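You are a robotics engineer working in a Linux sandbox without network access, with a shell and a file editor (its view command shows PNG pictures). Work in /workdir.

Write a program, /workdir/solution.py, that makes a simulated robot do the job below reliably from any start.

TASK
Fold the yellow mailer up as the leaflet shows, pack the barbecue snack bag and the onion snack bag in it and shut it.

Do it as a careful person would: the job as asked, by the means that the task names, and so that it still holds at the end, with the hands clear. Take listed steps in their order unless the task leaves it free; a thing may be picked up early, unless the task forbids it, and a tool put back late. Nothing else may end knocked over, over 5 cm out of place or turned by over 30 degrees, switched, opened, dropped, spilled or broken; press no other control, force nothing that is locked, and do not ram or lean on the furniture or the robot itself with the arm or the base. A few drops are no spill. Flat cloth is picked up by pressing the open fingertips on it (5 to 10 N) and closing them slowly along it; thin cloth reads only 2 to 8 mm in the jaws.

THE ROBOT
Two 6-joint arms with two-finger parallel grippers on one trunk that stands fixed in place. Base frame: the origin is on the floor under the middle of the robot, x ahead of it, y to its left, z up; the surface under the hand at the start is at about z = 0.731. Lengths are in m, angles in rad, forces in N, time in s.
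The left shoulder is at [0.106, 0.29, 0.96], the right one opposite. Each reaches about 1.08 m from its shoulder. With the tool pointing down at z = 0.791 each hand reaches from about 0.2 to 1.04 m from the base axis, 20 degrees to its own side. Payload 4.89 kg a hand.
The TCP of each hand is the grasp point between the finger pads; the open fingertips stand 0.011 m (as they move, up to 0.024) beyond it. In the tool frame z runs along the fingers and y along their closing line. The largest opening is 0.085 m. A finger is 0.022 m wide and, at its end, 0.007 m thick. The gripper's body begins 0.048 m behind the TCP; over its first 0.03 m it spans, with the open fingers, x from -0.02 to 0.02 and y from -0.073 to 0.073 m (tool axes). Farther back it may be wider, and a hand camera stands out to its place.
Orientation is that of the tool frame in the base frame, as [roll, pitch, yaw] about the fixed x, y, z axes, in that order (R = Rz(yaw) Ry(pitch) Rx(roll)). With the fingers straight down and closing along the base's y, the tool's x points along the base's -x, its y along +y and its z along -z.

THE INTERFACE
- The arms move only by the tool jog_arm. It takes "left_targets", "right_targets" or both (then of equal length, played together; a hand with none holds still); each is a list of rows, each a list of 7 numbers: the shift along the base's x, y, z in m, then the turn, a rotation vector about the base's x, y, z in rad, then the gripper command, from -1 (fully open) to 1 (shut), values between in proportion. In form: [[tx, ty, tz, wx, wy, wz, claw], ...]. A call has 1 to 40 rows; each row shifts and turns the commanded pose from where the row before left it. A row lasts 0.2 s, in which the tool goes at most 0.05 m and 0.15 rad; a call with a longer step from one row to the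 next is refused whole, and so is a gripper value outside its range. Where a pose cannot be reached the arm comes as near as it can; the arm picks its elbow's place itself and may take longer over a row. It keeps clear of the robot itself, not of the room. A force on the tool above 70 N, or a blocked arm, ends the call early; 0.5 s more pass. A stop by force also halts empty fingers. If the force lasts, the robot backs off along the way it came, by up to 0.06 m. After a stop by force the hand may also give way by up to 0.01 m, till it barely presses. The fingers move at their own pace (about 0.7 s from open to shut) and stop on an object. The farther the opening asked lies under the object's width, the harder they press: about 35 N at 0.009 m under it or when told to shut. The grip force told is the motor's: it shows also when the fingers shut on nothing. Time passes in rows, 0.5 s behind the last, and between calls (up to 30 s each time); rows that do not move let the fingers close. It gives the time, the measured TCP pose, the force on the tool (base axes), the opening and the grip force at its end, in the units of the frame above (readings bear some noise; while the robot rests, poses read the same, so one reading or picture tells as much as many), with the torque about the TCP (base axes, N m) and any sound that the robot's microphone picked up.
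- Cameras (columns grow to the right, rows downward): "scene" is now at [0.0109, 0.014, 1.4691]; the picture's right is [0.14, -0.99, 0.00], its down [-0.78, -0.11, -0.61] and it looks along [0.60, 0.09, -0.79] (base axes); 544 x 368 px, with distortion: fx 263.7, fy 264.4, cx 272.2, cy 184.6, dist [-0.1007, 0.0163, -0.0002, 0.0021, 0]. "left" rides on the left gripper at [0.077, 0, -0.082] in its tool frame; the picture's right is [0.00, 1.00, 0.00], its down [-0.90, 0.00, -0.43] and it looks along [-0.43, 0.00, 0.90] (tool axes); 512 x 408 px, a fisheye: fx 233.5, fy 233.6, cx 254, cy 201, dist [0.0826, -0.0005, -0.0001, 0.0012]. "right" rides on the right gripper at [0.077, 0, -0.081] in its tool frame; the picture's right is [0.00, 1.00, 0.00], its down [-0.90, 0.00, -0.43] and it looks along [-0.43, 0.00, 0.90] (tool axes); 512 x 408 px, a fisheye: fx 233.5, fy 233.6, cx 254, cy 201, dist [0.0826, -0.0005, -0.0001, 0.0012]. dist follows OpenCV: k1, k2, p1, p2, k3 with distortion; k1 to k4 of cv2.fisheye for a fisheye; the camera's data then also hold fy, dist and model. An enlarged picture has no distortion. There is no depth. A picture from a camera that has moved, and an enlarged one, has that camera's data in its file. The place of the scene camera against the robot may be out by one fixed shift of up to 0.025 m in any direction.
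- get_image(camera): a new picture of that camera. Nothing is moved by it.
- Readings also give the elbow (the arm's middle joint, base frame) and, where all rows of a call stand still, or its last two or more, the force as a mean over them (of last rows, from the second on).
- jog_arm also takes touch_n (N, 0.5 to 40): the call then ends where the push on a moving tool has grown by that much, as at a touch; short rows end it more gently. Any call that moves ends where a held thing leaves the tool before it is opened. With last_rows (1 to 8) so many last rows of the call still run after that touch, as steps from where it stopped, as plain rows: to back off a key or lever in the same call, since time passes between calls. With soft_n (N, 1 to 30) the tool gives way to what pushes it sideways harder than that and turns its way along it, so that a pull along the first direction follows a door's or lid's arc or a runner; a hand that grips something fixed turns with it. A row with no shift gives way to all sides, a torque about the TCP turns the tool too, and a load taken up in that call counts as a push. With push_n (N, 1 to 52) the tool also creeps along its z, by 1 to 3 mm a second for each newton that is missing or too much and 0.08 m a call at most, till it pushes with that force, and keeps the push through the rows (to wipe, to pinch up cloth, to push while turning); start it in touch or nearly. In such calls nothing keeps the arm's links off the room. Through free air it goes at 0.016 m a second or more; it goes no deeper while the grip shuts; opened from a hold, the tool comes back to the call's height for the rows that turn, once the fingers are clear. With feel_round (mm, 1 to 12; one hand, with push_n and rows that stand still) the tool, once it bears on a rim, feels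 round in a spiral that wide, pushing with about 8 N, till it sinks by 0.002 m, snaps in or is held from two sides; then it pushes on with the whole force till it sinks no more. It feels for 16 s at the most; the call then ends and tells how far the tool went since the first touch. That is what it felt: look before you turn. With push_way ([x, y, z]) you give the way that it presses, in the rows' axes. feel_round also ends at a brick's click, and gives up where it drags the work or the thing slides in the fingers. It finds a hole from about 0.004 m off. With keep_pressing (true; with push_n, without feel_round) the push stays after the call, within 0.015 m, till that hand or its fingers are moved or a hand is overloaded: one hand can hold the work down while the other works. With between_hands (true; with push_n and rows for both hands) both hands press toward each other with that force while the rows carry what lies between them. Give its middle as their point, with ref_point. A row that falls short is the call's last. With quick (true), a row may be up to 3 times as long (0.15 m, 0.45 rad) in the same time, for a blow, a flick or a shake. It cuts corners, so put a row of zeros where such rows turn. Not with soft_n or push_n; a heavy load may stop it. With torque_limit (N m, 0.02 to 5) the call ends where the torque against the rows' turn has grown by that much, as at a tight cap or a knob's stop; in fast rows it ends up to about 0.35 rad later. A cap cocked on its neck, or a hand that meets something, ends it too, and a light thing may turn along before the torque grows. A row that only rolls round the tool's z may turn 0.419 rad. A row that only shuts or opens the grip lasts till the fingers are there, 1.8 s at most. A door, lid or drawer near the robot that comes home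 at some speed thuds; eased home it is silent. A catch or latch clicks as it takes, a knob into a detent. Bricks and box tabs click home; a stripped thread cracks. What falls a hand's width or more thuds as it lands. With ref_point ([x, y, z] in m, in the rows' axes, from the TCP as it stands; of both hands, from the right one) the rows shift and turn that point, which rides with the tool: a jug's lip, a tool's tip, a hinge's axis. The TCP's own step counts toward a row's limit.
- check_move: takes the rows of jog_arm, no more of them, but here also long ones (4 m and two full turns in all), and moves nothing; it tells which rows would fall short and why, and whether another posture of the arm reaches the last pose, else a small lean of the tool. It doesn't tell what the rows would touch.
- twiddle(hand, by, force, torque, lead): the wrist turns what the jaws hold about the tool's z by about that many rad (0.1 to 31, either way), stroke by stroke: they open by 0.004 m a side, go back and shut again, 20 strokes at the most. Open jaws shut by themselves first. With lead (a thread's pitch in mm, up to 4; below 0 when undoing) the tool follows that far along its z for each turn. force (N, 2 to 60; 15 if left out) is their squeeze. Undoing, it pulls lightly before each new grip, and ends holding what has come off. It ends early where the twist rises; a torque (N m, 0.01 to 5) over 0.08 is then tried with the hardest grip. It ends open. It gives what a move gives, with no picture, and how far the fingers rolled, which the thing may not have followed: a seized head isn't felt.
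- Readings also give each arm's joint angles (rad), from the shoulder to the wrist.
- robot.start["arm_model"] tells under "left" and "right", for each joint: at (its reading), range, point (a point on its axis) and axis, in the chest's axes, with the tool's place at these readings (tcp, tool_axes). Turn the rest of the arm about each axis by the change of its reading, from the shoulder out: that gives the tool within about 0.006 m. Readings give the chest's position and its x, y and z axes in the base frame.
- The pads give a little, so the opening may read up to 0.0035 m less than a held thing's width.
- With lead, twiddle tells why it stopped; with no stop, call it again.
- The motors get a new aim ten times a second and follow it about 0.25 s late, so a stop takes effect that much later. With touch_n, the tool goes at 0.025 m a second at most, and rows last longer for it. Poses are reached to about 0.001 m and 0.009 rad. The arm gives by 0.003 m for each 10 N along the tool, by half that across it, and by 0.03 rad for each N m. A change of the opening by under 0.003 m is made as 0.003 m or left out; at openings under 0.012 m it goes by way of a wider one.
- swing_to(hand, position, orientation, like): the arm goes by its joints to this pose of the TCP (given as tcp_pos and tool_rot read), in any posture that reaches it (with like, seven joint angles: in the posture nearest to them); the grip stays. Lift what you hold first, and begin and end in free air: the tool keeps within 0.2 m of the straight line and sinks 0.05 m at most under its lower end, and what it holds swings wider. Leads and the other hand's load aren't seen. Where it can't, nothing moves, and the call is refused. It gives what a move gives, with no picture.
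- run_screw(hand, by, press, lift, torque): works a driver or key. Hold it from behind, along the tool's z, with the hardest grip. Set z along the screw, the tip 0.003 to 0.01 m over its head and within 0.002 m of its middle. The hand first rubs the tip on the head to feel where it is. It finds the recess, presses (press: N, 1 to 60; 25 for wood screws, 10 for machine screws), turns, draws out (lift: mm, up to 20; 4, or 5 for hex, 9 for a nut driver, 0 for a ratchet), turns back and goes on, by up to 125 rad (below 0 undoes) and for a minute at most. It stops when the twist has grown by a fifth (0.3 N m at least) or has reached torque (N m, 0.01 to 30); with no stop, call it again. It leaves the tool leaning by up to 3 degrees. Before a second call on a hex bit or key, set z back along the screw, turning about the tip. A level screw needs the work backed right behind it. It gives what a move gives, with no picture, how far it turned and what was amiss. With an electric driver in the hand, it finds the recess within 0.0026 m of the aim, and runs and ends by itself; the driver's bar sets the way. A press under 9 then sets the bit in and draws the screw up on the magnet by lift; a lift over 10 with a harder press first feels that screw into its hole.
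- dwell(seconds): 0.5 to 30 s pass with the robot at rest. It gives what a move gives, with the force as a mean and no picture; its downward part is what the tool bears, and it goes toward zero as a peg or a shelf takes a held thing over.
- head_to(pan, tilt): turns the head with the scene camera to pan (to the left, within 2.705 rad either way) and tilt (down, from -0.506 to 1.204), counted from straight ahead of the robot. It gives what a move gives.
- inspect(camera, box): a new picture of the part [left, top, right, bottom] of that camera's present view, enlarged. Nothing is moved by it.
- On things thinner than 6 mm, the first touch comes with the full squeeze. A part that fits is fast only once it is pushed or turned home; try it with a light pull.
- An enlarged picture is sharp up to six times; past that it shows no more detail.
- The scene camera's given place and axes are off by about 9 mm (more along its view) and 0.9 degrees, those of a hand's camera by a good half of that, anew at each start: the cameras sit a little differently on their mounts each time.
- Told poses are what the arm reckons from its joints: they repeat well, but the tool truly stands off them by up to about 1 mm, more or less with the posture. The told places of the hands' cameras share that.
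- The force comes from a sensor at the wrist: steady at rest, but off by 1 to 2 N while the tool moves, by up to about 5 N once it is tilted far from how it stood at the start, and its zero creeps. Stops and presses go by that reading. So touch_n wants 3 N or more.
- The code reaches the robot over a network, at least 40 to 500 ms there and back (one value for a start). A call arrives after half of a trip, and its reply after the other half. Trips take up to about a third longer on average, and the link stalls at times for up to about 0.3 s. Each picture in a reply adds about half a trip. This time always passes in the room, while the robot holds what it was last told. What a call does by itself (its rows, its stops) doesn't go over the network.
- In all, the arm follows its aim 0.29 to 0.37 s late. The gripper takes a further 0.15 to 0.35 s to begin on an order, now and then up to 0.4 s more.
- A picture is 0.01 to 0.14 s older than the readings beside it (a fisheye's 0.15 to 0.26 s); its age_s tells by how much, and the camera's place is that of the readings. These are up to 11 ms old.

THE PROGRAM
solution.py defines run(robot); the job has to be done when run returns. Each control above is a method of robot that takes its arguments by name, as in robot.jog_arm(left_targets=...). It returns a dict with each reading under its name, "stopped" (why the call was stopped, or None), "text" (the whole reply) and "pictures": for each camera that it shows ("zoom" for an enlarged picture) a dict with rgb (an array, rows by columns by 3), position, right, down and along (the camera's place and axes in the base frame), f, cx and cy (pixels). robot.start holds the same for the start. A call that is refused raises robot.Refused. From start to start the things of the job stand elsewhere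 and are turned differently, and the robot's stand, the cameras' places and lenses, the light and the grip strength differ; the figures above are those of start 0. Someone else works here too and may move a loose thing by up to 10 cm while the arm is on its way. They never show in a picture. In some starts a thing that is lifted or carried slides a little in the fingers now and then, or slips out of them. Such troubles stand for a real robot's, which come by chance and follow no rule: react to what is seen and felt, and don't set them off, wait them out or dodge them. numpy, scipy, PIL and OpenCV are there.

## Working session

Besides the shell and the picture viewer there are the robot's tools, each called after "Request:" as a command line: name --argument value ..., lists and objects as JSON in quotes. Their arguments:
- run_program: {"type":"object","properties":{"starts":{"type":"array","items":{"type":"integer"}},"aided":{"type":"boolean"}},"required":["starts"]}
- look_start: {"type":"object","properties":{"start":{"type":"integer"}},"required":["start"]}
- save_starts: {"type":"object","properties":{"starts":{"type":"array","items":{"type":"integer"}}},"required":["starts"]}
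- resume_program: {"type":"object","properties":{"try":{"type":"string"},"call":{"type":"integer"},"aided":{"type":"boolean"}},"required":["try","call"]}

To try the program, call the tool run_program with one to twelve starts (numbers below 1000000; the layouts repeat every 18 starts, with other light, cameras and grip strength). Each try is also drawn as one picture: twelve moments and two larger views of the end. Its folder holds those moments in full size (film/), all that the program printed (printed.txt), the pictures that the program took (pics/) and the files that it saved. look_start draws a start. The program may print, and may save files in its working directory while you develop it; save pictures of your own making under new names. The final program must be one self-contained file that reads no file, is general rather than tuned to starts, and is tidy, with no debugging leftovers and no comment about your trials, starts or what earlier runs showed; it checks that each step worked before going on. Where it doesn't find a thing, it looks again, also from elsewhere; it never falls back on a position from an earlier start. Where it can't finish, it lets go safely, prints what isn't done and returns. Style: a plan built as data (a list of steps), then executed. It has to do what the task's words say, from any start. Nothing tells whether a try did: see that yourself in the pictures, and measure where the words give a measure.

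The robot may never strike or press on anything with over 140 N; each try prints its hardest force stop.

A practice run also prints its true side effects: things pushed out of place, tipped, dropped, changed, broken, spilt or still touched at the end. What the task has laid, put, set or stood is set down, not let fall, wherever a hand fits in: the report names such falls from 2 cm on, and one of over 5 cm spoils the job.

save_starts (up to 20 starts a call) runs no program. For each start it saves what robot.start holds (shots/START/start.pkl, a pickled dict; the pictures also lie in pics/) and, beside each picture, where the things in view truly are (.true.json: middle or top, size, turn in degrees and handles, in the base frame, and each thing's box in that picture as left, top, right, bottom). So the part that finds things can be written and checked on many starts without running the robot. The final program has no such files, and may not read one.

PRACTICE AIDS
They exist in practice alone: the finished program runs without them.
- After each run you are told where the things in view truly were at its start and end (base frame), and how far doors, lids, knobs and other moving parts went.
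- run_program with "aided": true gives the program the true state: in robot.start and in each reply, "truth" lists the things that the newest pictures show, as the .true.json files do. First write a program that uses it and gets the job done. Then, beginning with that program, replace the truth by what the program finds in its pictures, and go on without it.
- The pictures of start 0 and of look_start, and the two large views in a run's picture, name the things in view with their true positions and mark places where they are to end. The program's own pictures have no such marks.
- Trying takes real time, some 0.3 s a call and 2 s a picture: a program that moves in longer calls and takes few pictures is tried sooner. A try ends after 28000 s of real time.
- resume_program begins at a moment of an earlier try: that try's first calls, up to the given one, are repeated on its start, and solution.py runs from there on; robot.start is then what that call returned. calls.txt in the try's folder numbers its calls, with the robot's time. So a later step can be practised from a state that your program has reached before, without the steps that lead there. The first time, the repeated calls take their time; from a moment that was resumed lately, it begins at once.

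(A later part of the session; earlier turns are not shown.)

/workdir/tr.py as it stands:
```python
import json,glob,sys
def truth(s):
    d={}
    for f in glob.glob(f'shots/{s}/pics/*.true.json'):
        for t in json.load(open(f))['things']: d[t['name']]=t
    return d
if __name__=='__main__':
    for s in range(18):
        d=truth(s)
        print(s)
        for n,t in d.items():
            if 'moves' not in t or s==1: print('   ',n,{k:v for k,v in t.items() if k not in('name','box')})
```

View /workdir/pics/all0.png

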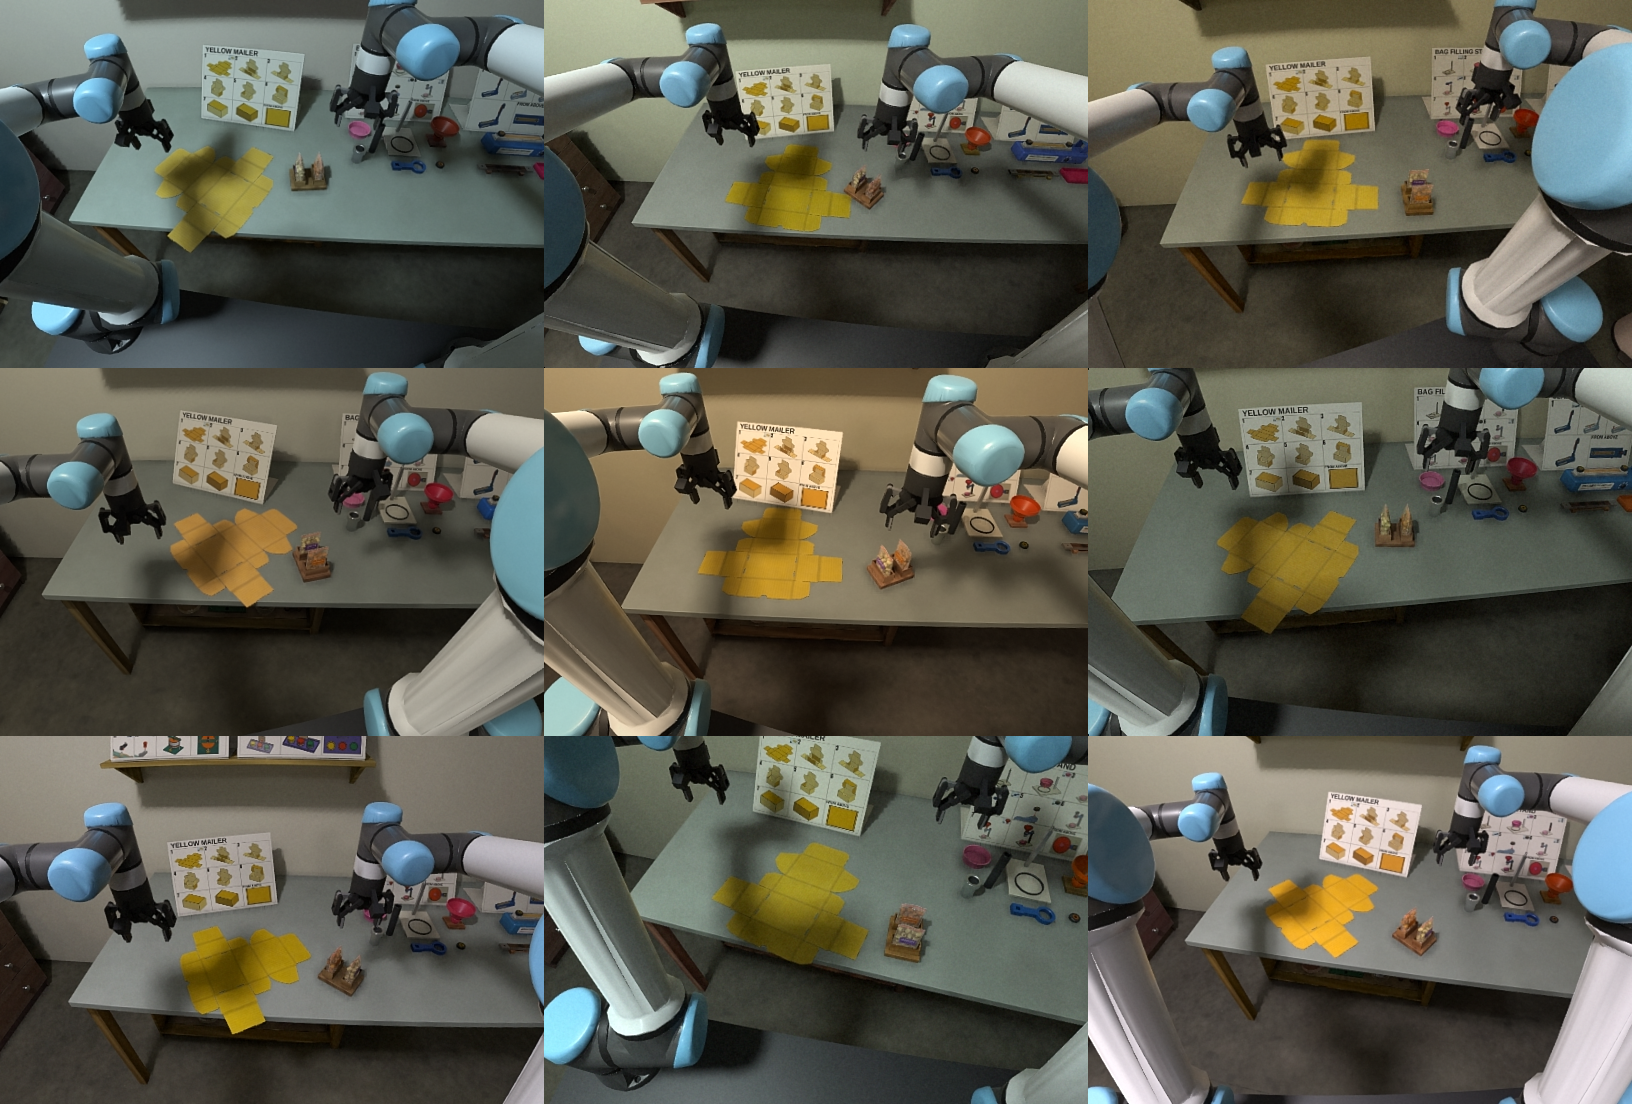

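View /workdir/pics/all1.png

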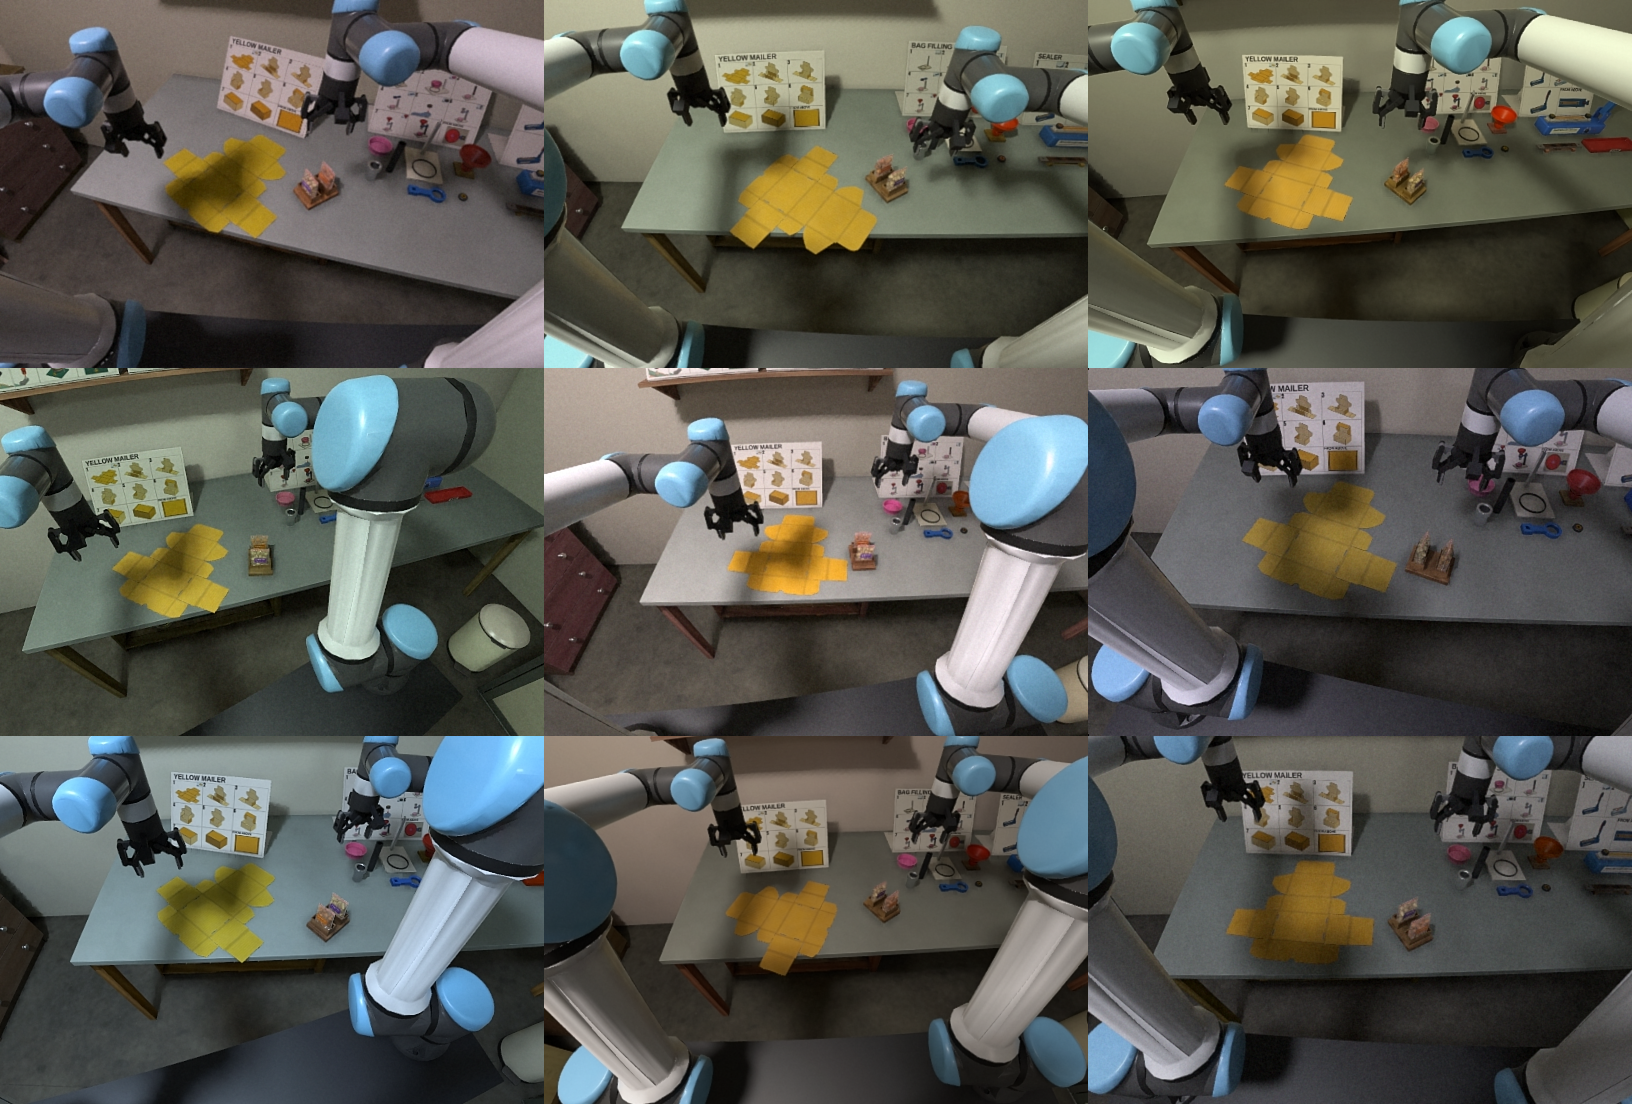

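```bash
cd /workdir; cat > solution.py <<'E'
import numpy as np
def run(robot):
    r=robot.inspect(camera='scene',box=[185,48,305,150])
    print(r['text'])
    for b in ([190,58,245,95],[235,58,300,100],[188,85,250,118],[235,88,300,120],[188,108,250,145],[235,110,300,148]):
        robot.inspect(camera='scene',box=b)
    robot.inspect(camera='scene',box=[150,130,305,240])
    robot.inspect(camera='scene',box=[315,165,380,225])
    robot.inspect(camera='scene',box=[120,70,205,150])
    robot.inspect(camera='scene',box=[335,95,430,175])
E
```

```text
(no output)
```

Request:
run_program --starts '[4]' --aided true

```text
start 4: the program ran to its end; ended at 1 s after 11 calls; force stops 0; side effects: none; picture: runs/002_start4/film.png
truly, at the start (base frame, m): yellow mailer middle [0.637, 0.327, 0.727], turned -80.0 degrees; barbecue snack bag middle [0.721, -0.083, 0.793], turned 37.0 degrees; yellow mailer inside top [0.641, 0.327, 0.728], turned -80.0 degrees; onion snack bag middle [0.682, -0.03, 0.793], turned 37.0 degrees; yellow mailer left outer wall middle [0.615, 0.447, 0.727], turned to -0.0 degrees (shut 90.0, open 0.0); yellow mailer left front ear middle [0.528, 0.417, 0.727], turned to -0.0 degrees (shut 90.0, open 0.0); yellow mailer left wall top middle [0.608, 0.484, 0.727], turned to 0.0 degrees (shut 90.0, open 0.0); yellow mailer left inner wall middle [0.601, 0.521, 0.727], turned to 0.0 degrees (shut 90.0, open 0.0); yellow mailer front wall middle [0.547, 0.31, 0.727], turned to 0.0 degrees (shut 90.0, open 0.0); yellow mailer left back ear middle [0.706, 0.449, 0.727], turned to 0.0 degrees (shut 90.0, open 0.0); yellow mailer back wall middle [0.727, 0.343, 0.727], turned to -0.0 degrees (shut 90.0, open 0.0); wooden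 bag holder middle [0.702, -0.056, 0.75], turned 37.0 degrees; yellow mailer left lid wing middle [0.798, 0.463, 0.727], turned to 0.0 degrees (shut 90.0, open 0.0); yellow mailer right front ear middle [0.567, 0.204, 0.727], turned to -0.0 degrees (shut 90.0, open 0.0); yellow mailer right outer wall middle [0.659, 0.207, 0.727], turned to -0.0 degrees (shut 90.0, open 0.0); yellow mailer lid middle [0.817, 0.359, 0.727], turned to 0.0 degrees (shut 90.0, open 0.0)
truly, at the end (base frame, m): yellow mailer middle [0.637, 0.327, 0.727], turned -80.0 degrees; barbecue snack bag middle [0.721, -0.083, 0.793], turned 37.0 degrees; yellow mailer inside top [0.641, 0.327, 0.728], turned -80.0 degrees; onion snack bag middle [0.682, -0.03, 0.793], turned 37.0 degrees; yellow mailer left outer wall middle [0.615, 0.447, 0.727], turned to -0.0 degrees (shut 90.0, open 0.0); yellow mailer left front ear middle [0.528, 0.417, 0.727], turned to -0.0 degrees (shut 90.0, open 0.0); yellow mailer left wall top middle [0.608, 0.484, 0.727], turned to 0.0 degrees (shut 90.0, open 0.0); yellow mailer left inner wall middle [0.601, 0.521, 0.727], turned to 0.0 degrees (shut 90.0, open 0.0); yellow mailer front wall middle [0.547, 0.31, 0.727], turned to 0.0 degrees (shut 90.0, open 0.0); yellow mailer left back ear middle [0.706, 0.449, 0.727], turned to 0.0 degrees (shut 90.0, open 0.0); yellow mailer back wall middle [0.727, 0.343, 0.727], turned to -0.0 degrees (shut 90.0, open 0.0); wooden bag holder middle [0.702, -0.056, 0.75], turned 37.0 degrees; yellow mailer left lid wing middle [0.798, 0.463, 0.727], turned to 0.0 degrees (shut 90.0, open 0.0); yellow mailer right front ear middle [0.567, 0.204, 0.727], turned to -0.0 degrees (shut 90.0, open 0.0); yellow mailer right outer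 wall middle [0.659, 0.207, 0.727], turned to -0.0 degrees (shut 90.0, open 0.0); yellow mailer lid middle [0.817, 0.359, 0.727], turned to 0.0 degrees (shut 90.0, open 0.0)
truly, parts that move: yellow mailer left outer wall turns from 90 (shut) to 0 (open) degrees: -0 at the start, -0 to -0 on the way, -0 at the end; yellow mailer left front ear turns from 90 (shut) to 0 (open) degrees: -0 at the start, -0 to -0 on the way, -0 at the end; yellow mailer left wall top turns from 90 (shut) to 0 (open) degrees: 0 at the start, 0 to 0 on the way, 0 at the end; yellow mailer left inner wall turns from 90 (shut) to 0 (open) degrees: 0 at the start, 0 to 0 on the way, 0 at the end; yellow mailer front wall turns from 90 (shut) to 0 (open) degrees: 0 at the start, 0 to 0 on the way, 0 at the end; yellow mailer left back ear turns from 90 (shut) to 0 (open) degrees: 0 at the start, 0 to 0 on the way, 0 at the end; yellow mailer back wall turns from 90 (shut) to 0 (open) degrees: -0 at the start, -0 to -0 on the way, -0 at the end; yellow mailer left lid wing turns from 90 (shut) to 0 (open) degrees: 0 at the start, 0 to 0 on the way, 0 at the end
3.51 times; it has an f, cx and cy of its own
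```

```bash
cd /workdir; ls runs runs/002_start4 runs/002_start4/pics; cat runs/002_start4/calls.txt; python3 -c "
from PIL import Image
import glob
fs=sorted(glob.glob('runs/002_start4/pics/*zoom*.png'))
for f in fs: print(f,Image.open(f).size)
"
```

```text
runs:
002_start4

runs/002_start4:
calls.txt
film
film.png
pics
printed.txt
solution.py

runs/002_start4/pics:
000_left.json
000_left.png
000_right.json
000_right.png
000_scene.json
000_scene.png
001_zoom.json
001_zoom.png
002_zoom.json
002_zoom.png
003_zoom.json
003_zoom.png
004_zoom.json
004_zoom.png
005_zoom.json
005_zoom.png
006_zoom.json
006_zoom.png
007_zoom.json
007_zoom.png
008_zoom.json
008_zoom.png
009_zoom.json
009_zoom.png
010_zoom.json
010_zoom.png
011_zoom.json
011_zoom.png
1 0.1 s inspect
2 0.2 s inspect
3 0.3 s inspect
4 0.4 s inspect
5 0.6 s inspect
6 0.7 s inspect
7 0.8 s inspect
8 1.0 s inspect
9 1.1 s inspect
10 1.3 s inspect
11 1.4 s inspect
runs/002_start4/pics/001_zoom.png (544, 371)
runs/002_start4/pics/002_zoom.png (544, 371)
runs/002_start4/pics/003_zoom.png (544, 371)
runs/002_start4/pics/004_zoom.png (544, 371)
runs/002_start4/pics/005_zoom.png (544, 371)
runs/002_start4/pics/006_zoom.png (544, 371)
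runs/002_start4/pics/007_zoom.png (544, 371)
runs/002_start4/pics/008_zoom.png (544, 371)
runs/002_start4/pics/009_zoom.png (544, 371)
runs/002_start4/pics/010_zoom.png (544, 371)
runs/002_start4/pics/011_zoom.png (544, 371)
```

View /workdir/runs/002_start4/film.png

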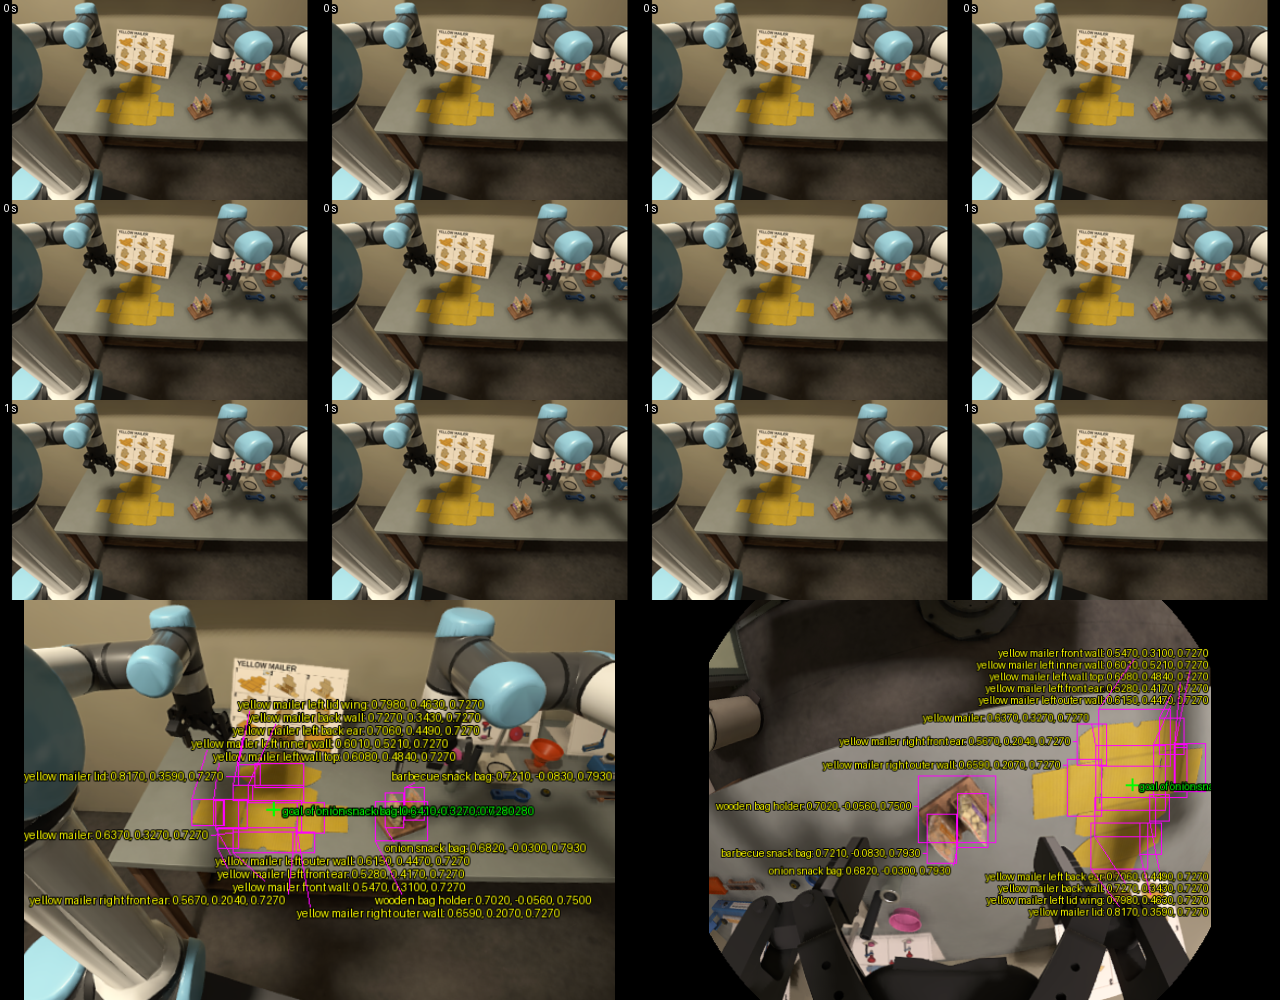

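```bash
cd /workdir; cat > mont.py <<'E'
import sys
from PIL import Image, ImageDraw
def mont(out,fs,cols=3,scale=1.0):
    ims=[Image.open(f).convert('RGB') for f in fs]
    ims=[i.resize((int(i.width*scale),int(i.height*scale)),Image.LANCZOS) for i in ims]
    w=max(i.width for i in ims);h=max(i.height for i in ims)
    rows=(len(ims)+cols-1)//cols
    W=Image.new('RGB',(w*cols,h*rows))
    for k,i in enumerate(ims):
        W.paste(i,(w*(k%cols),h*(k//cols)))
        ImageDraw.Draw(W).text((w*(k%cols)+2,h*(k//cols)+2),fs[k].split('/')[-1],fill=(255,0,255))
    W.save(out)
if __name__=='__main__':
    mont(sys.argv[1],sys.argv[4:],int(sys.argv[2]),float(sys.argv[3]))
E
python3 mont.py pics/m.png 3 1 runs/002_start4/pics/0{01,02,03,04,05,06,07,08,09,10,11}_zoom.png; ls runs/002_start4/film
```

```text
00_0s.png
01_0s.png
02_0s.png
03_0s.png
04_0s.png
05_0s.png
06_1s.png
07_1s.png
08_1s.png
09_1s.png
10_1s.png
11_1s.png
```

View /workdir/pics/m.png

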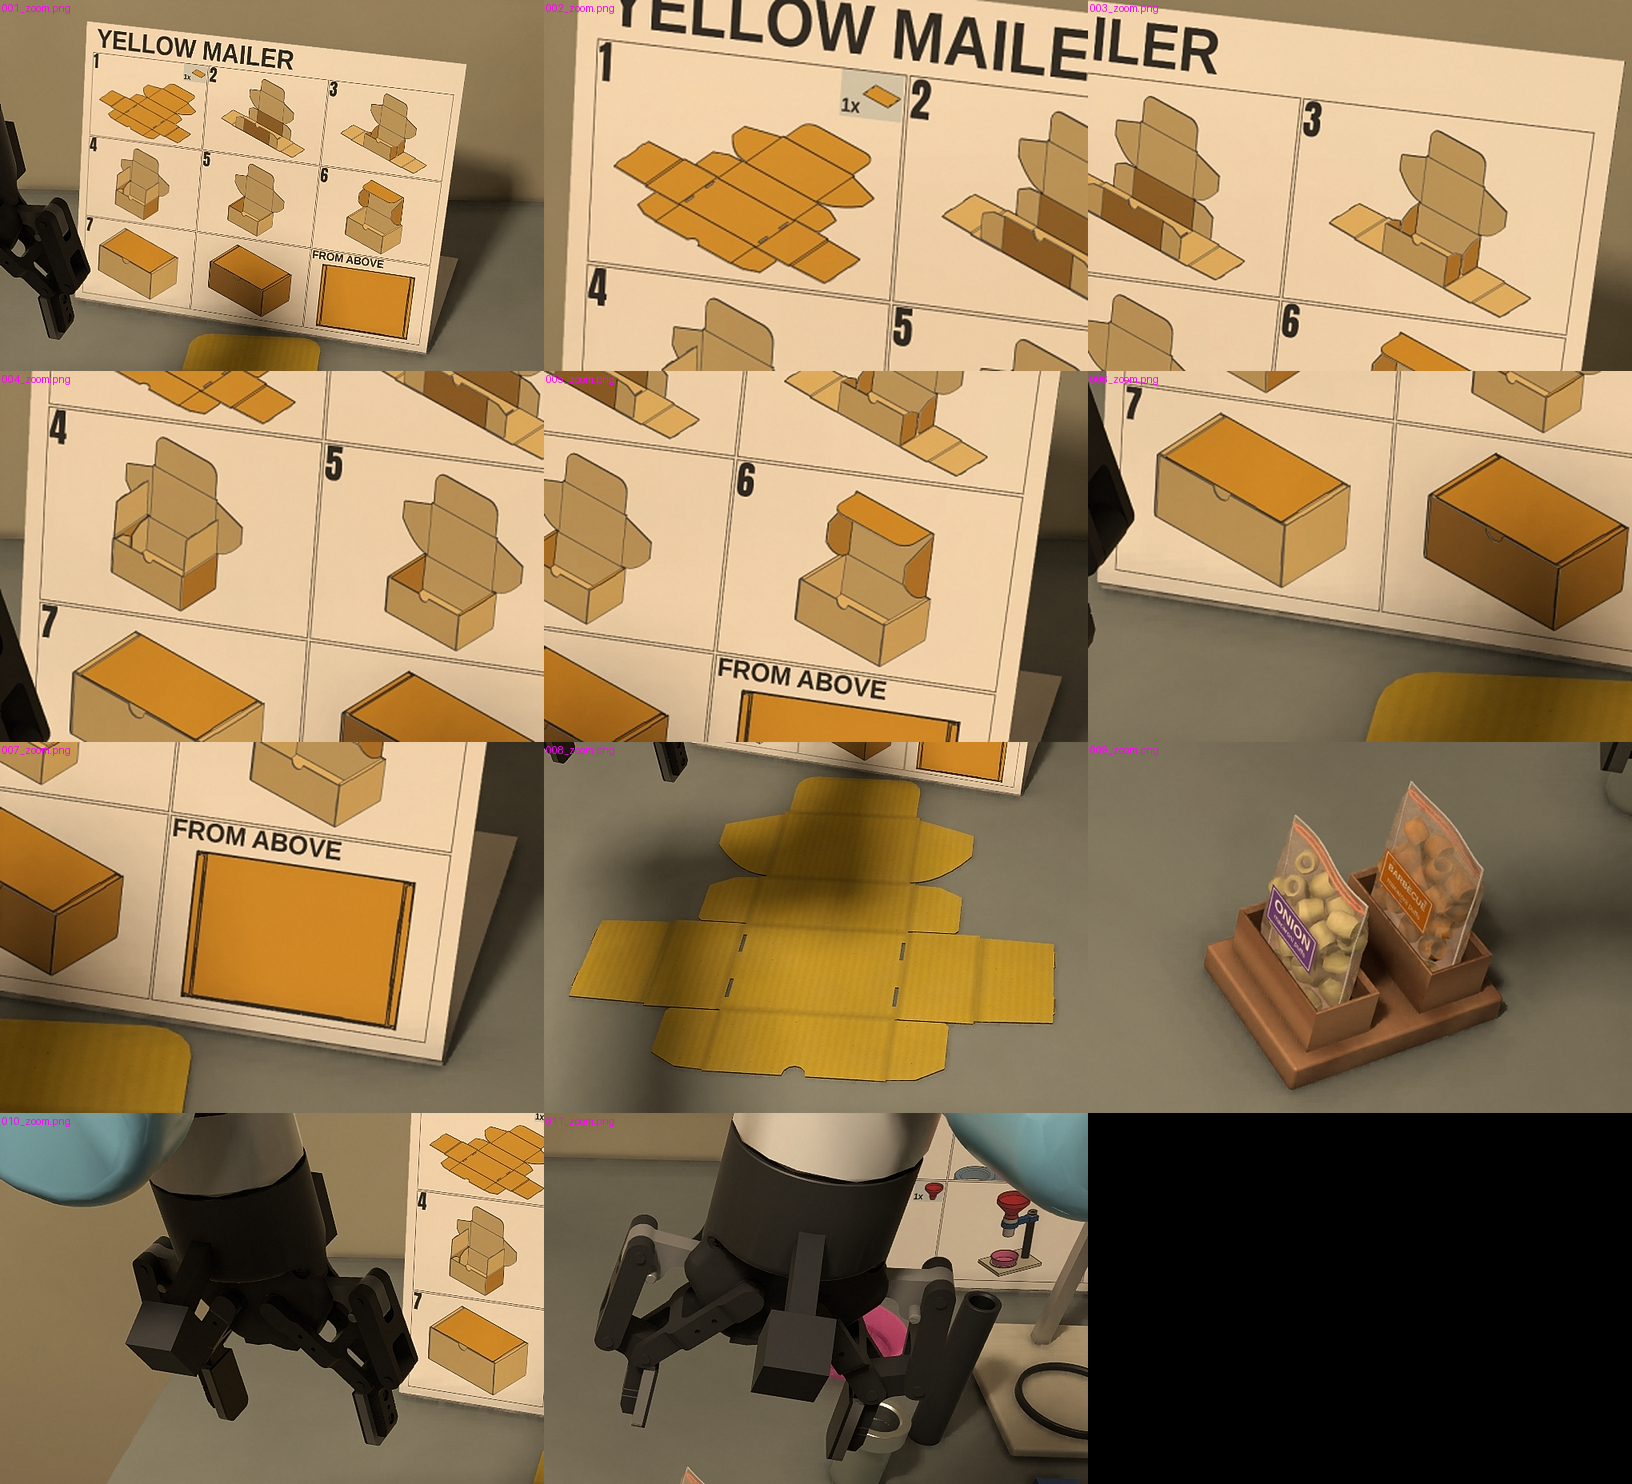

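```bash
cd /workdir; pip list 2>/dev/null | head -40; cat > lib0.py <<'E'
import numpy as np, json, time
from scipy.spatial.transform import Rotation as Rot
HANDS=('left','right')
def unit(v):
    v=np.asarray(v,float); return v/np.linalg.norm(v)
def pose(p,R=np.eye(3)):
    T=np.eye(4);T[:3,:3]=R;T[:3,3]=p;return T
def axes(z,x):
    z=unit(z);x=np.asarray(x,float);x=unit(x-z*(x@z));return np.column_stack([x,np.cross(z,x),z])
def rot(axis,deg): return Rot.from_rotvec(unit(axis)*np.radians(deg)).as_matrix()
def about(p,axis,deg):
    R=rot(axis,deg);p=np.asarray(p,float);return pose(p-R@p,R)
def claw(w): return float(np.clip(1-2*w/0.085,-1,1))
class Bot:
    def __init__(s,robot):
        s.robot=robot;s.last=robot.start
        s.cmd={h:s.meas(h) for h in HANDS}
        s.w={h:(0.0 if s.last[h+'_gripper_force']>5 else s.last[h+'_width']) for h in HANDS}
        s.truth={}
        s.note(robot.start)
    def note(s,r):
        if 'left_tcp_pos' in r: s.last=r
        t=r.get('truth')
        if t:
            if isinstance(t,dict): t=t.get('things',[])
            s.fresh={x['name'].replace('yellow mailer ',''):x for x in t}
            s.truth.update(s.fresh)
        return r
    def meas(s,h): return pose(s.last[h+'_tcp_pos'],Rot.from_euler('xyz',s.last[h+'_tool_rot']).as_matrix())
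    def force(s,h): return np.array(s.last[h+'_force'])
    def move(s,left=None,right=None,v=0.2,wv=0.7,wl=None,wr=None,hold=0,**kw):
        paths={h:p for h,p in zip(HANDS,(left,right)) if p is not None}
        for h,w in zip(HANDS,(wl,wr)):
            if w is not None: s.w[h]=w; paths.setdefault(h,[s.cmd[h]])
        paths={h:([p] if isinstance(p,np.ndarray) and p.ndim==2 else list(p)) for h,p in paths.items()}
        n=max(len(p) for p in paths.values())
        rows={h:[] for h in paths};cur=dict(s.cmd)
        for i in range(n):
            d={}
            for h,p in paths.items():
                T=p[min(i,len(p)-1)]
                d[h]=np.r_[T[:3,3]-cur[h][:3,3],Rot.from_matrix(T[:3,:3]@cur[h][:3,:3].T).as_rotvec()];cur[h]=T
            k=max(1,int(np.ceil(max(max(np.linalg.norm(x[:3])/(v*.2),np.linalg.norm(x[3:])/(wv*.2)) for x in d.values()))))
            for h in paths: rows[h]+=[[*map(float,d[h]/k),claw(s.w[h])]]*k
        for h in paths: rows[h]+=[[0,0,0,0,0,0,claw(s.w[h])]]*hold
        N=len(next(iter(rows.values())))
        for i in range(0,N,40):
            r=s.note(s.robot.jog_arm(**{h+'_targets':rows[h][i:i+40] for h in rows},**kw))
            extra=[l for l in r['text'].split('\n') if not l.startswith(('left_','right_','chest','head','clock'))]
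            if extra: print('   >',extra)
            if r['stopped']:
                for h in paths: s.cmd[h]=s.meas(h)
                return r
        s.cmd=cur
        if 'push_n' in kw or 'soft_n' in kw:
            for h in paths: s.cmd[h]=s.meas(h)
        return r
    def pic(s,cam='scene'): return s.note(s.robot.get_image(camera=cam))
    def zoom(s,cam,box): return s.note(s.robot.inspect(camera=cam,box=[int(b) for b in box]))
    def mailer(s):
        m=s.truth['yellow mailer']
        return pose([*m['centre'][:2],m['foot_top_z'][0]],rot([0,0,1],m['yaw']))
    def ang(s,tag=''):
        m=s.fresh.get('yellow mailer',{})
        print(tag,'t=%.1f'%s.last['clock'],m.get('centre'),m.get('yaw'),m.get('tilt'),{k:v['now'] for k,v in s.fresh.items() if abs(v.get('now',0))>0.5})
    def st(s,h,tag='',M=np.eye(4)):
        print(tag,h,(np.linalg.inv(M)@s.meas(h))[:3,3].round(4),'F',(M[:3,:3].T@s.force(h)).round(1),'w',s.last[h+'_width'],s.last[h+'_gripper_force'])
TIP=0.024
def tip(p,z,x,l=TIP):
    R=axes(z,x);return pose(np.asarray(p,float)-l*R[:,2],R)
E
cat > e1.py <<'E'
def run(robot):
    b=Bot(robot);M=b.mailer()
    print(type(robot.start['truth']))
    t=time.time()
    # camera straight down above the blank
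    R=axes([0,-0.43,-0.9],[0,-1,0])
    r=b.move(left=M@pose(np.array([0,0.10,0.36])-R@[0.077,0,-0.082],R))
    print(time.time()-t,r.keys(),r['pictures'].keys(),r['text'])
    b.pic('left')
    R=axes([0,0.43,-0.9],[0,-1,0])
    r=b.move(left=M@pose(np.array([0,0.12,0.36])-R@[0.077,0,-0.082],R))
    b.pic('left')
    r=b.move(left=M@tip([0,0,0.02],[0,0,-1],[0,-1,0]),wl=0.0)
    b.st('left','above',M)
    b.pic('left')
    r=b.move(left=M@tip([0,0,-0.01],[0,0,-1],[0,-1,0]),touch_n=4,v=0.01)
    print(r['text']);b.st('left','touch',M)
    b.move(left=b.cmd['left'],hold=2);b.st('left','rest',M)
    b.move(left=pose([0,0,-0.001])@b.cmd['left'],hold=2);b.st('left','-1',M)
    b.move(left=pose([0,0,-0.001])@b.cmd['left'],hold=2);b.st('left','-2',M)
    b.move(left=b.cmd['left'],hold=2);b.st('left','rest',M)
    b.pic();b.ang()
    b.move(left=pose([0,0.03,0])@b.cmd['left'],v=0.05,hold=2);b.st('left','drag',M)
    b.pic();b.ang()
    print(time.time()-t)
E
cat lib0.py e1.py > solution.py
```

```text
(no output)
```

Request:
run_program --starts '[17]' --aided true

```text
start 17: the program ran to its end; ended at 21 s after 14 calls; force stops 0; side effects: order is still touched; picture: runs/003_start17/film.png
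truly, at the start (base frame, m): yellow mailer middle [0.522, 0.227, 0.722], turned -92.0 degrees; barbecue snack bag middle [0.494, -0.138, 0.788], turned -59.0 degrees; yellow mailer inside top [0.526, 0.227, 0.723], turned -92.0 degrees; onion snack bag middle [0.551, -0.105, 0.788], turned -59.0 degrees; bag spout middle [0.722, -0.312, 0.754], turned -86.0 degrees; yellow mailer left back ear middle [0.616, 0.333, 0.722], turned to 0.0 degrees (shut 90.0, open 0.0); wooden bag holder middle [0.522, -0.122, 0.745], turned -59.0 degrees; yellow mailer left lid wing middle [0.709, 0.326, 0.722], turned to 0.0 degrees (shut 90.0, open 0.0); yellow mailer left outer wall middle [0.526, 0.349, 0.722], turned to -0.0 degrees (shut 90.0, open 0.0); yellow mailer left wall top middle [0.527, 0.388, 0.722], turned to 0.0 degrees (shut 90.0, open 0.0); yellow mailer left inner wall middle [0.529, 0.425, 0.722], turned to 0.0 degrees (shut 90.0, open 0.0); yellow mailer back wall middle [0.614, 0.224, 0.722], turned to -0.0 degrees (shut 90.0, open 0.0); spacer sleeve middle [0.782, -0.378, 0.788], turned -86.0 degrees; yellow mailer lid middle [0.705, 0.221, 0.722], turned to -0.0 degrees (shut 90.0, open 0.0); yellow mailer left front ear middle [0.435, 0.339, 0.722], turned to -0.0 degrees (shut 90.0, open 0.0); yellow mailer tuck flap middle [0.792, 0.218, 0.722], turned to -0.0 degrees (shut 90.0, open 0.0)
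truly, at the end (base frame, m): yellow mailer middle [0.523, 0.247, 0.722], turned -93.0 degrees; barbecue snack bag middle [0.494, -0.138, 0.788], turned -59.0 degrees; yellow mailer inside top [0.527, 0.246, 0.723], turned -93.0 degrees; onion snack bag middle [0.551, -0.105, 0.788], turned -59.0 degrees; yellow mailer front wall middle [0.431, 0.251, 0.722], turned to 0.0 degrees (shut 90.0, open 0.0); yellow mailer back wall middle [0.615, 0.242, 0.722], turned to 0.0 degrees (shut 90.0, open 0.0); yellow mailer left outer wall middle [0.528, 0.368, 0.722], turned to 0.0 degrees (shut 90.0, open 0.0); yellow mailer right outer wall middle [0.517, 0.125, 0.722], turned to -0.0 degrees (shut 90.0, open 0.0); yellow mailer left front ear middle [0.437, 0.359, 0.722], turned to 0.0 degrees (shut 90.0, open 0.0); yellow mailer left back ear middle [0.618, 0.351, 0.722], turned to 0.0 degrees (shut 90.0, open 0.0); yellow mailer right front ear middle [0.427, 0.143, 0.722], turned to 0.0 degrees (shut 90.0, open 0.0); yellow mailer right back ear middle [0.608, 0.134, 0.722], turned to 0.0 degrees (shut 90.0, open 0.0); yellow mailer left wall top middle [0.53, 0.407, 0.722], turned to 0.0 degrees (shut 90.0, open 0.0); yellow mailer right wall top middle [0.515, 0.086, 0.722], turned to 0.0 degrees (shut 90.0, open 0.0); yellow mailer lid middle [0.705, 0.238, 0.722], turned to -0.0 degrees (shut 90.0, open 0.0); yellow mailer left inner wall middle [0.532, 0.444, 0.722], turned to 0.0 degrees (shut 90.0, open 0.0)
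truly, parts that move: yellow mailer left back ear turns from 90 (shut) to 0 (open) degrees: 0 at the start, 0 to 0 on the way, 0 at the end; yellow mailer left lid wing turns from 90 (shut) to 0 (open) degrees: 0 at the start, 0 to 0 on the way, 0 at the end; yellow mailer left outer wall turns from 90 (shut) to 0 (open) degrees: -0 at the start, -0 to -0 on the way, 0 at the end; yellow mailer left wall top turns from 90 (shut) to 0 (open) degrees: 0 at the start, 0 to 0 on the way, 0 at the end; yellow mailer left inner wall turns from 90 (shut) to 0 (open) degrees: 0 at the start, 0 to 0 on the way, 0 at the end; yellow mailer back wall turns from 90 (shut) to 0 (open) degrees: -0 at the start, -0 to -0 on the way, 0 at the end; yellow mailer lid turns from 90 (shut) to 0 (open) degrees: -0 at the start, -0 to -0 on the way, -0 at the end; yellow mailer left front ear turns from 90 (shut) to 0 (open) degrees: -0 at the start, -0 to -0 on the way, 0 at the end
, -0.3989, 1.3751]
left joints allow a turn about the tool's z of: [2.967, -2.967]
chest position: [0.0001, -0.0002, 0.9601]
chest axes: [[1.0, -0.0002, -0.0001], [0.0002, 1.0, 0.0001], [0.0001, -0.0001, 1.0]]
head pan, tilt: [0.056, 0.925]
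   > ["left joints allow a turn about the tool's z of: [2.967, -2.967]"]
   > ["left joints allow a turn about the tool's z of: [3.142, -2.967]"]
above left [-0.     -0.0015  0.0435] F [-0.   0.5  0.5] w 0.0 25.2
   > ["left joints allow a turn about the tool's z of: [3.142, -2.967]", "stopped in row 12 (left hand): the force on the tool changed by as much as was asked; the commanded pose now lies on the row's line, as far along as the tool got"]
clock: 11.3
left_tcp_pos: [0.521, 0.2269, 0.7468]
left_tool_rot: [-3.141, -0.002, 3.108]
left_force: [0.0, -0.2, 0.9]
left_moment: [0.02, -0.02, 0.0]
left_width: 0.0
left_gripper_force: 21.5
left_joint angles: [0.126, 0.487, 0.0, 2.169, 2.655, 1.571, 0.093]
left_elbow: [0.2571, 0.3881, 1.336]
right_tcp_pos: [0.6038, -0.1958, 1.0464]
right_tool_rot: [-3.141, -0.002, 3.142]
right_force: [0.1, -0.3, -0.5]
right_moment: [0.06, 0.03, -0.02]
right_width: 0.0851
right_gripper_force: 0.1
right_joint angles: [0.161, 0.215, 0.0, 1.578, 1.792, 1.571, 0.161]
right_elbow: [0.148, -0.3989, 1.3751]
left joints allow a turn about the tool's z of: [3.142, -2.967]
chest position: [-0.0, -0.0001, 0.9601]
chest axes: [[1.0, 0.0, 0.0], [0.0, 1.0, 0.0], [0.0, 0.0, 1.0]]
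head pan, tilt: [0.056, 0.925]
stopped in row 12 (left hand): the force on the tool changed by as much as was asked; the commanded pose now lies on the row's line, as far along as the tool got
touch left [ 0.0001 -0.001   0.0258] F [0.2 0.  0.9] w 0.0 21.5
   > ["left joints allow a turn about the tool's z of: [3.142, -2.967]"]
rest left [ 0.0001 -0.001   0.0258] F [ 0.3 -0.1  1. ] w 0.0 21.1
   > ["left joints allow a turn about the tool's z of: [3.142, -2.967]"]
-1 left [ 0.0001 -0.001   0.0257] F [ 0.1 -0.6  3.2] w 0.0 20.3
   > ["left joints allow a turn about the tool's z of: [3.142, -2.967]"]
-2 left [ 0.0001 -0.001   0.0257] F [-0.1 -1.3  5.7] w 0.0 20.4
   > ["left joints allow a turn about the tool's z of: [3.142, -2.967]"]
rest left [ 0.0001 -0.001   0.0257] F [ 0.  -1.4  5.8] w 0.0 20.9
 t=17.4 [0.522, 0.227, 0.722] -92.0 0 {}
   > ["left joints allow a turn about the tool's z of: [2.967, -2.967]"]
drag left [-0.0289 -0.0028  0.0256] F [ 2.7 -0.7  6.4] w 0.0 21.2
 t=20.0 [0.523, 0.247, 0.722] -93.0 0 {}
37.058412313461304
```

```bash
cd /workdir; head -5 runs/003_start17/printed.txt | cut -c1-600; cat runs/003_start17/calls.txt; ls runs/003_start17/pics; python3 mont.py pics/m.png 3 1 runs/003_start17/pics/00[1-5]*.png runs/003_start17/film/11*
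```

```text
<class 'list'>
   > ["left joints allow a turn about the tool's z of: [2.967, -2.967]"]
1.2224674224853516 dict_keys(['stopped', 'text', 'clock', 'left_tcp_pos', 'left_tool_rot', 'left_force', 'left_moment', 'left_width', 'left_gripper_force', 'left_joint angles', 'left_elbow', 'right_tcp_pos', 'right_tool_rot', 'right_force', 'right_moment', 'right_width', 'right_gripper_force', 'right_joint angles', 'right_elbow', "left joints allow a turn about the tool's z of", 'chest position', 'chest axes', 'head pan, tilt', 'truth', 'pictures']) dict_keys([]) clock: 1.6
left_tcp_pos: [0.656, 0.2221, 0.9733]
left_tool_rot: [3.136, -0.444, 3.108]
1 1.6 s jog_arm
2 1.9 s get_image
3 4.4 s jog_arm
4 4.7 s get_image
5 7.7 s jog_arm
6 7.9 s get_image
7 11.3 s jog_arm
8 12.8 s jog_arm
9 14.3 s jog_arm
10 15.9 s jog_arm
11 17.4 s jog_arm
12 17.7 s get_image
13 20.0 s jog_arm
14 20.3 s get_image
000_left.json
000_left.png
000_right.json
000_right.png
000_scene.json
000_scene.png
002_left.json
002_left.png
004_left.json
004_left.png
007_left.json
007_left.png
014_scene.json
014_scene.png
016_scene.json
016_scene.png
```

View /workdir/pics/m.png

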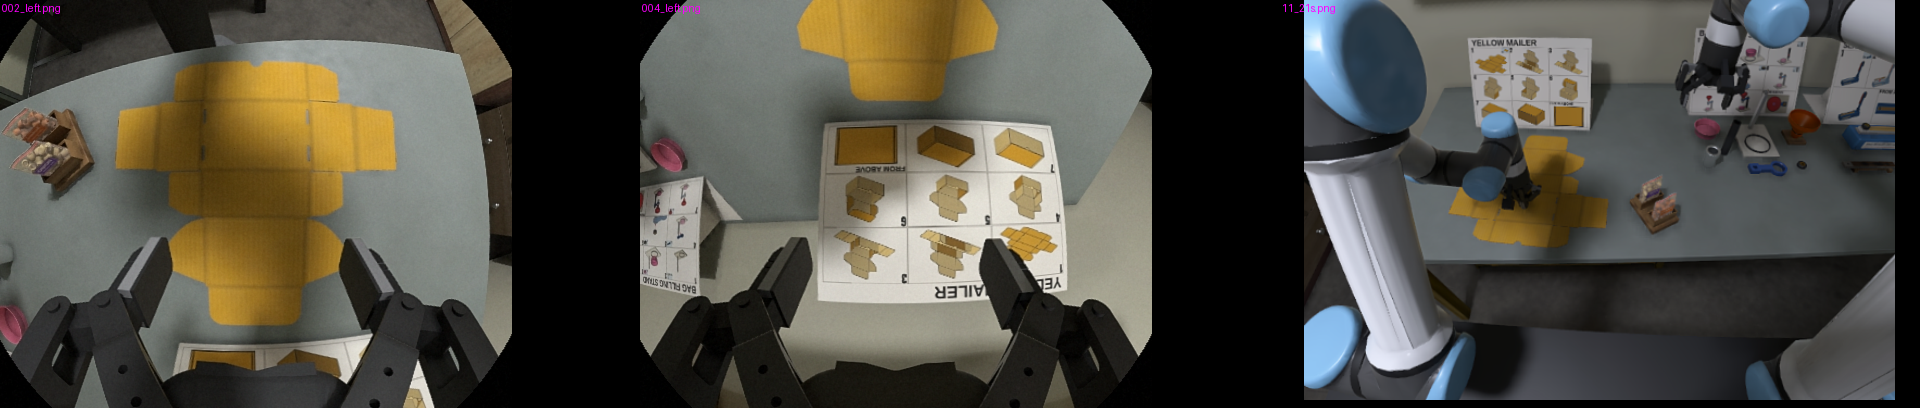

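```bash
cd /workdir; cat > cam.py <<'E'
import numpy as np, json, cv2
from PIL import Image
def load(f):
    d=json.load(open(f.replace('.png','.json')));d={k:(np.array(v) if isinstance(v,list) else v) for k,v in d.items()}
    d['rgb']=np.array(Image.open(f).convert('RGB'));return d
def project(pic,P):
    d=np.asarray(P,float)-pic['position']
    x,y,z=d@pic['right'],d@pic['down'],d@pic['along']
    k=pic.get('dist');m=pic.get('model')
    if m=='fisheye':
        r=np.hypot(x,y)+1e-12;t=np.arctan2(r,z)
        s=t*(1+k[0]*t**2+k[1]*t**4+k[2]*t**6+k[3]*t**8)/r;x,y=x*s,y*s
    else:
        x,y=x/z,y/z
        if m=='radial':
            r2=x*x+y*y;s=1+k[0]*r2+k[1]*r2**2+k[4]*r2**3
            x,y=x*s+2*k[2]*x*y+k[3]*(r2+2*x*x),y*s+k[2]*(r2+2*y*y)+2*k[3]*x*y
    return np.stack([pic['cx']+pic['f']*x,pic['cy']+pic.get('fy',pic['f'])*y],-1)
def rectify(pic,M,x0,x1,y0,y1,res=0.0005,z=0.0):
    X,Y=np.meshgrid(np.arange(x0,x1,res),np.arange(y1,y0,-res))
    P=np.stack([X,Y,X*0+z],-1)@M[:3,:3].T+M[:3,3]
    uv=project(pic,P).astype(np.float32)
    return cv2.remap(pic['rgb'],uv[...,0],uv[...,1],cv2.INTER_CUBIC)
E
cat > g.py <<'E'
from tr import truth
import numpy as np
from lib0 import *
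# joint estimate of local geometry over all starts
from collections import defaultdict
S={s:truth(s) for s in range(18)}
pts={}
for s,d in S.items():
    q={}
    for n,t in d.items():
        if n.startswith('yellow mailer'):
            for k in('centre','pivot','top'):
                if k in t:q[n[14:]+':'+k]=np.array(t[k][:2])
            if 'handles' in t:q[n[14:]+':handle']=np.array(t['handles'][0][:2])
    pts[s]=q
P={s:(np.array(d['yellow mailer']['centre'][:2]),np.radians(d['yellow mailer']['yaw'])) for s,d in S.items()}
R2=lambda a:np.array([[np.cos(a),-np.sin(a)],[np.sin(a),np.cos(a)]])
for it in range(10):
    L=defaultdict(list)
    for s,q in pts.items():
        for k,v in q.items():L[k].append(R2(P[s][1]).T@(v-P[s][0]))
    Lm={k:np.mean(v,0) for k,v in L.items()}
    for s,q in pts.items():
        A=np.array([Lm[k] for k in q]);B=np.array(list(q.values()));a=A-A.mean(0);b=B-B.mean(0)
        th=np.arctan2((a[:,0]*b[:,1]-a[:,1]*b[:,0]).sum(),(a*b).sum());P[s]=(B.mean(0)-R2(th)@A.mean(0),th)
for k in sorted(Lm):
    if 'right' not in k or 'pivot' in k:print(k,(Lm[k]*1000).round(1),len(L[k]),(np.std(L[k],0)*1000).round(1).max())
import pickle;pickle.dump(P,open('truepose.pkl','wb'))
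from cam import *
pic=load('runs/002_start4/pics/008_zoom.png')
M=pose([*P[4][0],0.726],rot([0,0,1],np.degrees(P[4][1])))
im=rectify(pic,M,-.26,.26,-.16,.34,0.0004)
Image.fromarray(im).save('pics/r.png')
E
python3 g.py
```

```text
:centre [-0. -0.] 18 0.3
back wall:centre [ 0.1 92.1] 15 0.3
back wall:pivot [-0.1 56. ] 15 0.3
front wall:centre [ -0.  -91.6] 13 0.3
front wall:pivot [ -0.1 -55.9] 13 0.3
inside:top [0.1 4.1] 18 0.3
left back ear:centre [-108.3   90.3] 14 0.2
left back ear:handle [-127.3   86.7] 14 0.3
left back ear:pivot [-83.2  92.5] 14 0.3
left front ear:centre [-108.4  -90.2] 15 0.3
left front ear:handle [-127.4  -86.3] 15 0.3
left front ear:pivot [-83.4 -92.4] 15 0.3
left inner wall:centre [-198.     0.2] 12 0.4
left inner wall:handle [-2.259e+02  2.000e-01] 12 0.3
left inner wall:pivot [-1.625e+02  1.000e-01] 12 0.3
left lid wing:centre [-104.7  183.3] 9 0.2
left lid wing:handle [-133.3  193.7] 9 0.3
left lid wing:pivot [-77.3 182.2] 9 0.3
left outer wall:centre [-121.9    0. ] 16 0.3
left outer wall:pivot [-85.8   0.1] 16 0.3
left wall top:centre [-1.602e+02  1.000e-01] 15 0.3
left wall top:pivot [-157.7   -0. ] 15 0.3
lid:centre [  0.4 182.9] 9 0.2
lid:pivot [1.000e-01 1.281e+02] 9 0.3
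right back ear:pivot [83.5 92.6] 6 0.3
right front ear:pivot [ 83.5 -92.7] 12 0.4
right inner wall:pivot [162.8  -0.2] 7 0.3
right lid wing:pivot [ 77.7 182.2] 8 0.4
right outer wall:pivot [85.9 -0. ] 11 0.3
right wall top:pivot [ 1.579e+02 -1.000e-01] 8 0.3
tuck flap:centre [  0.3 270.3] 6 0.3
tuck flap:handle [1.000e-01 2.957e+02] 6 0.3
tuck flap:pivot [  0.3 238. ] 6 0.3
```

```bash
cd /workdir; cat > g2.py <<'E'
from cam import *
from lib0 import *
import pickle
P=pickle.load(open('truepose.pkl','rb'))
pic=load('runs/002_start4/pics/008_zoom.png')
M=pose([*P[4][0],0.726],rot([0,0,1],np.degrees(P[4][1])))
im=rectify(pic,M,-.26,.26,-.16,.34,0.0004).copy()
im=np.clip(im*1.4,0,255).astype(np.uint8)
Image.fromarray(im).save('pics/r.png')
E
python3 g2.py
```

```text
(no output)
```

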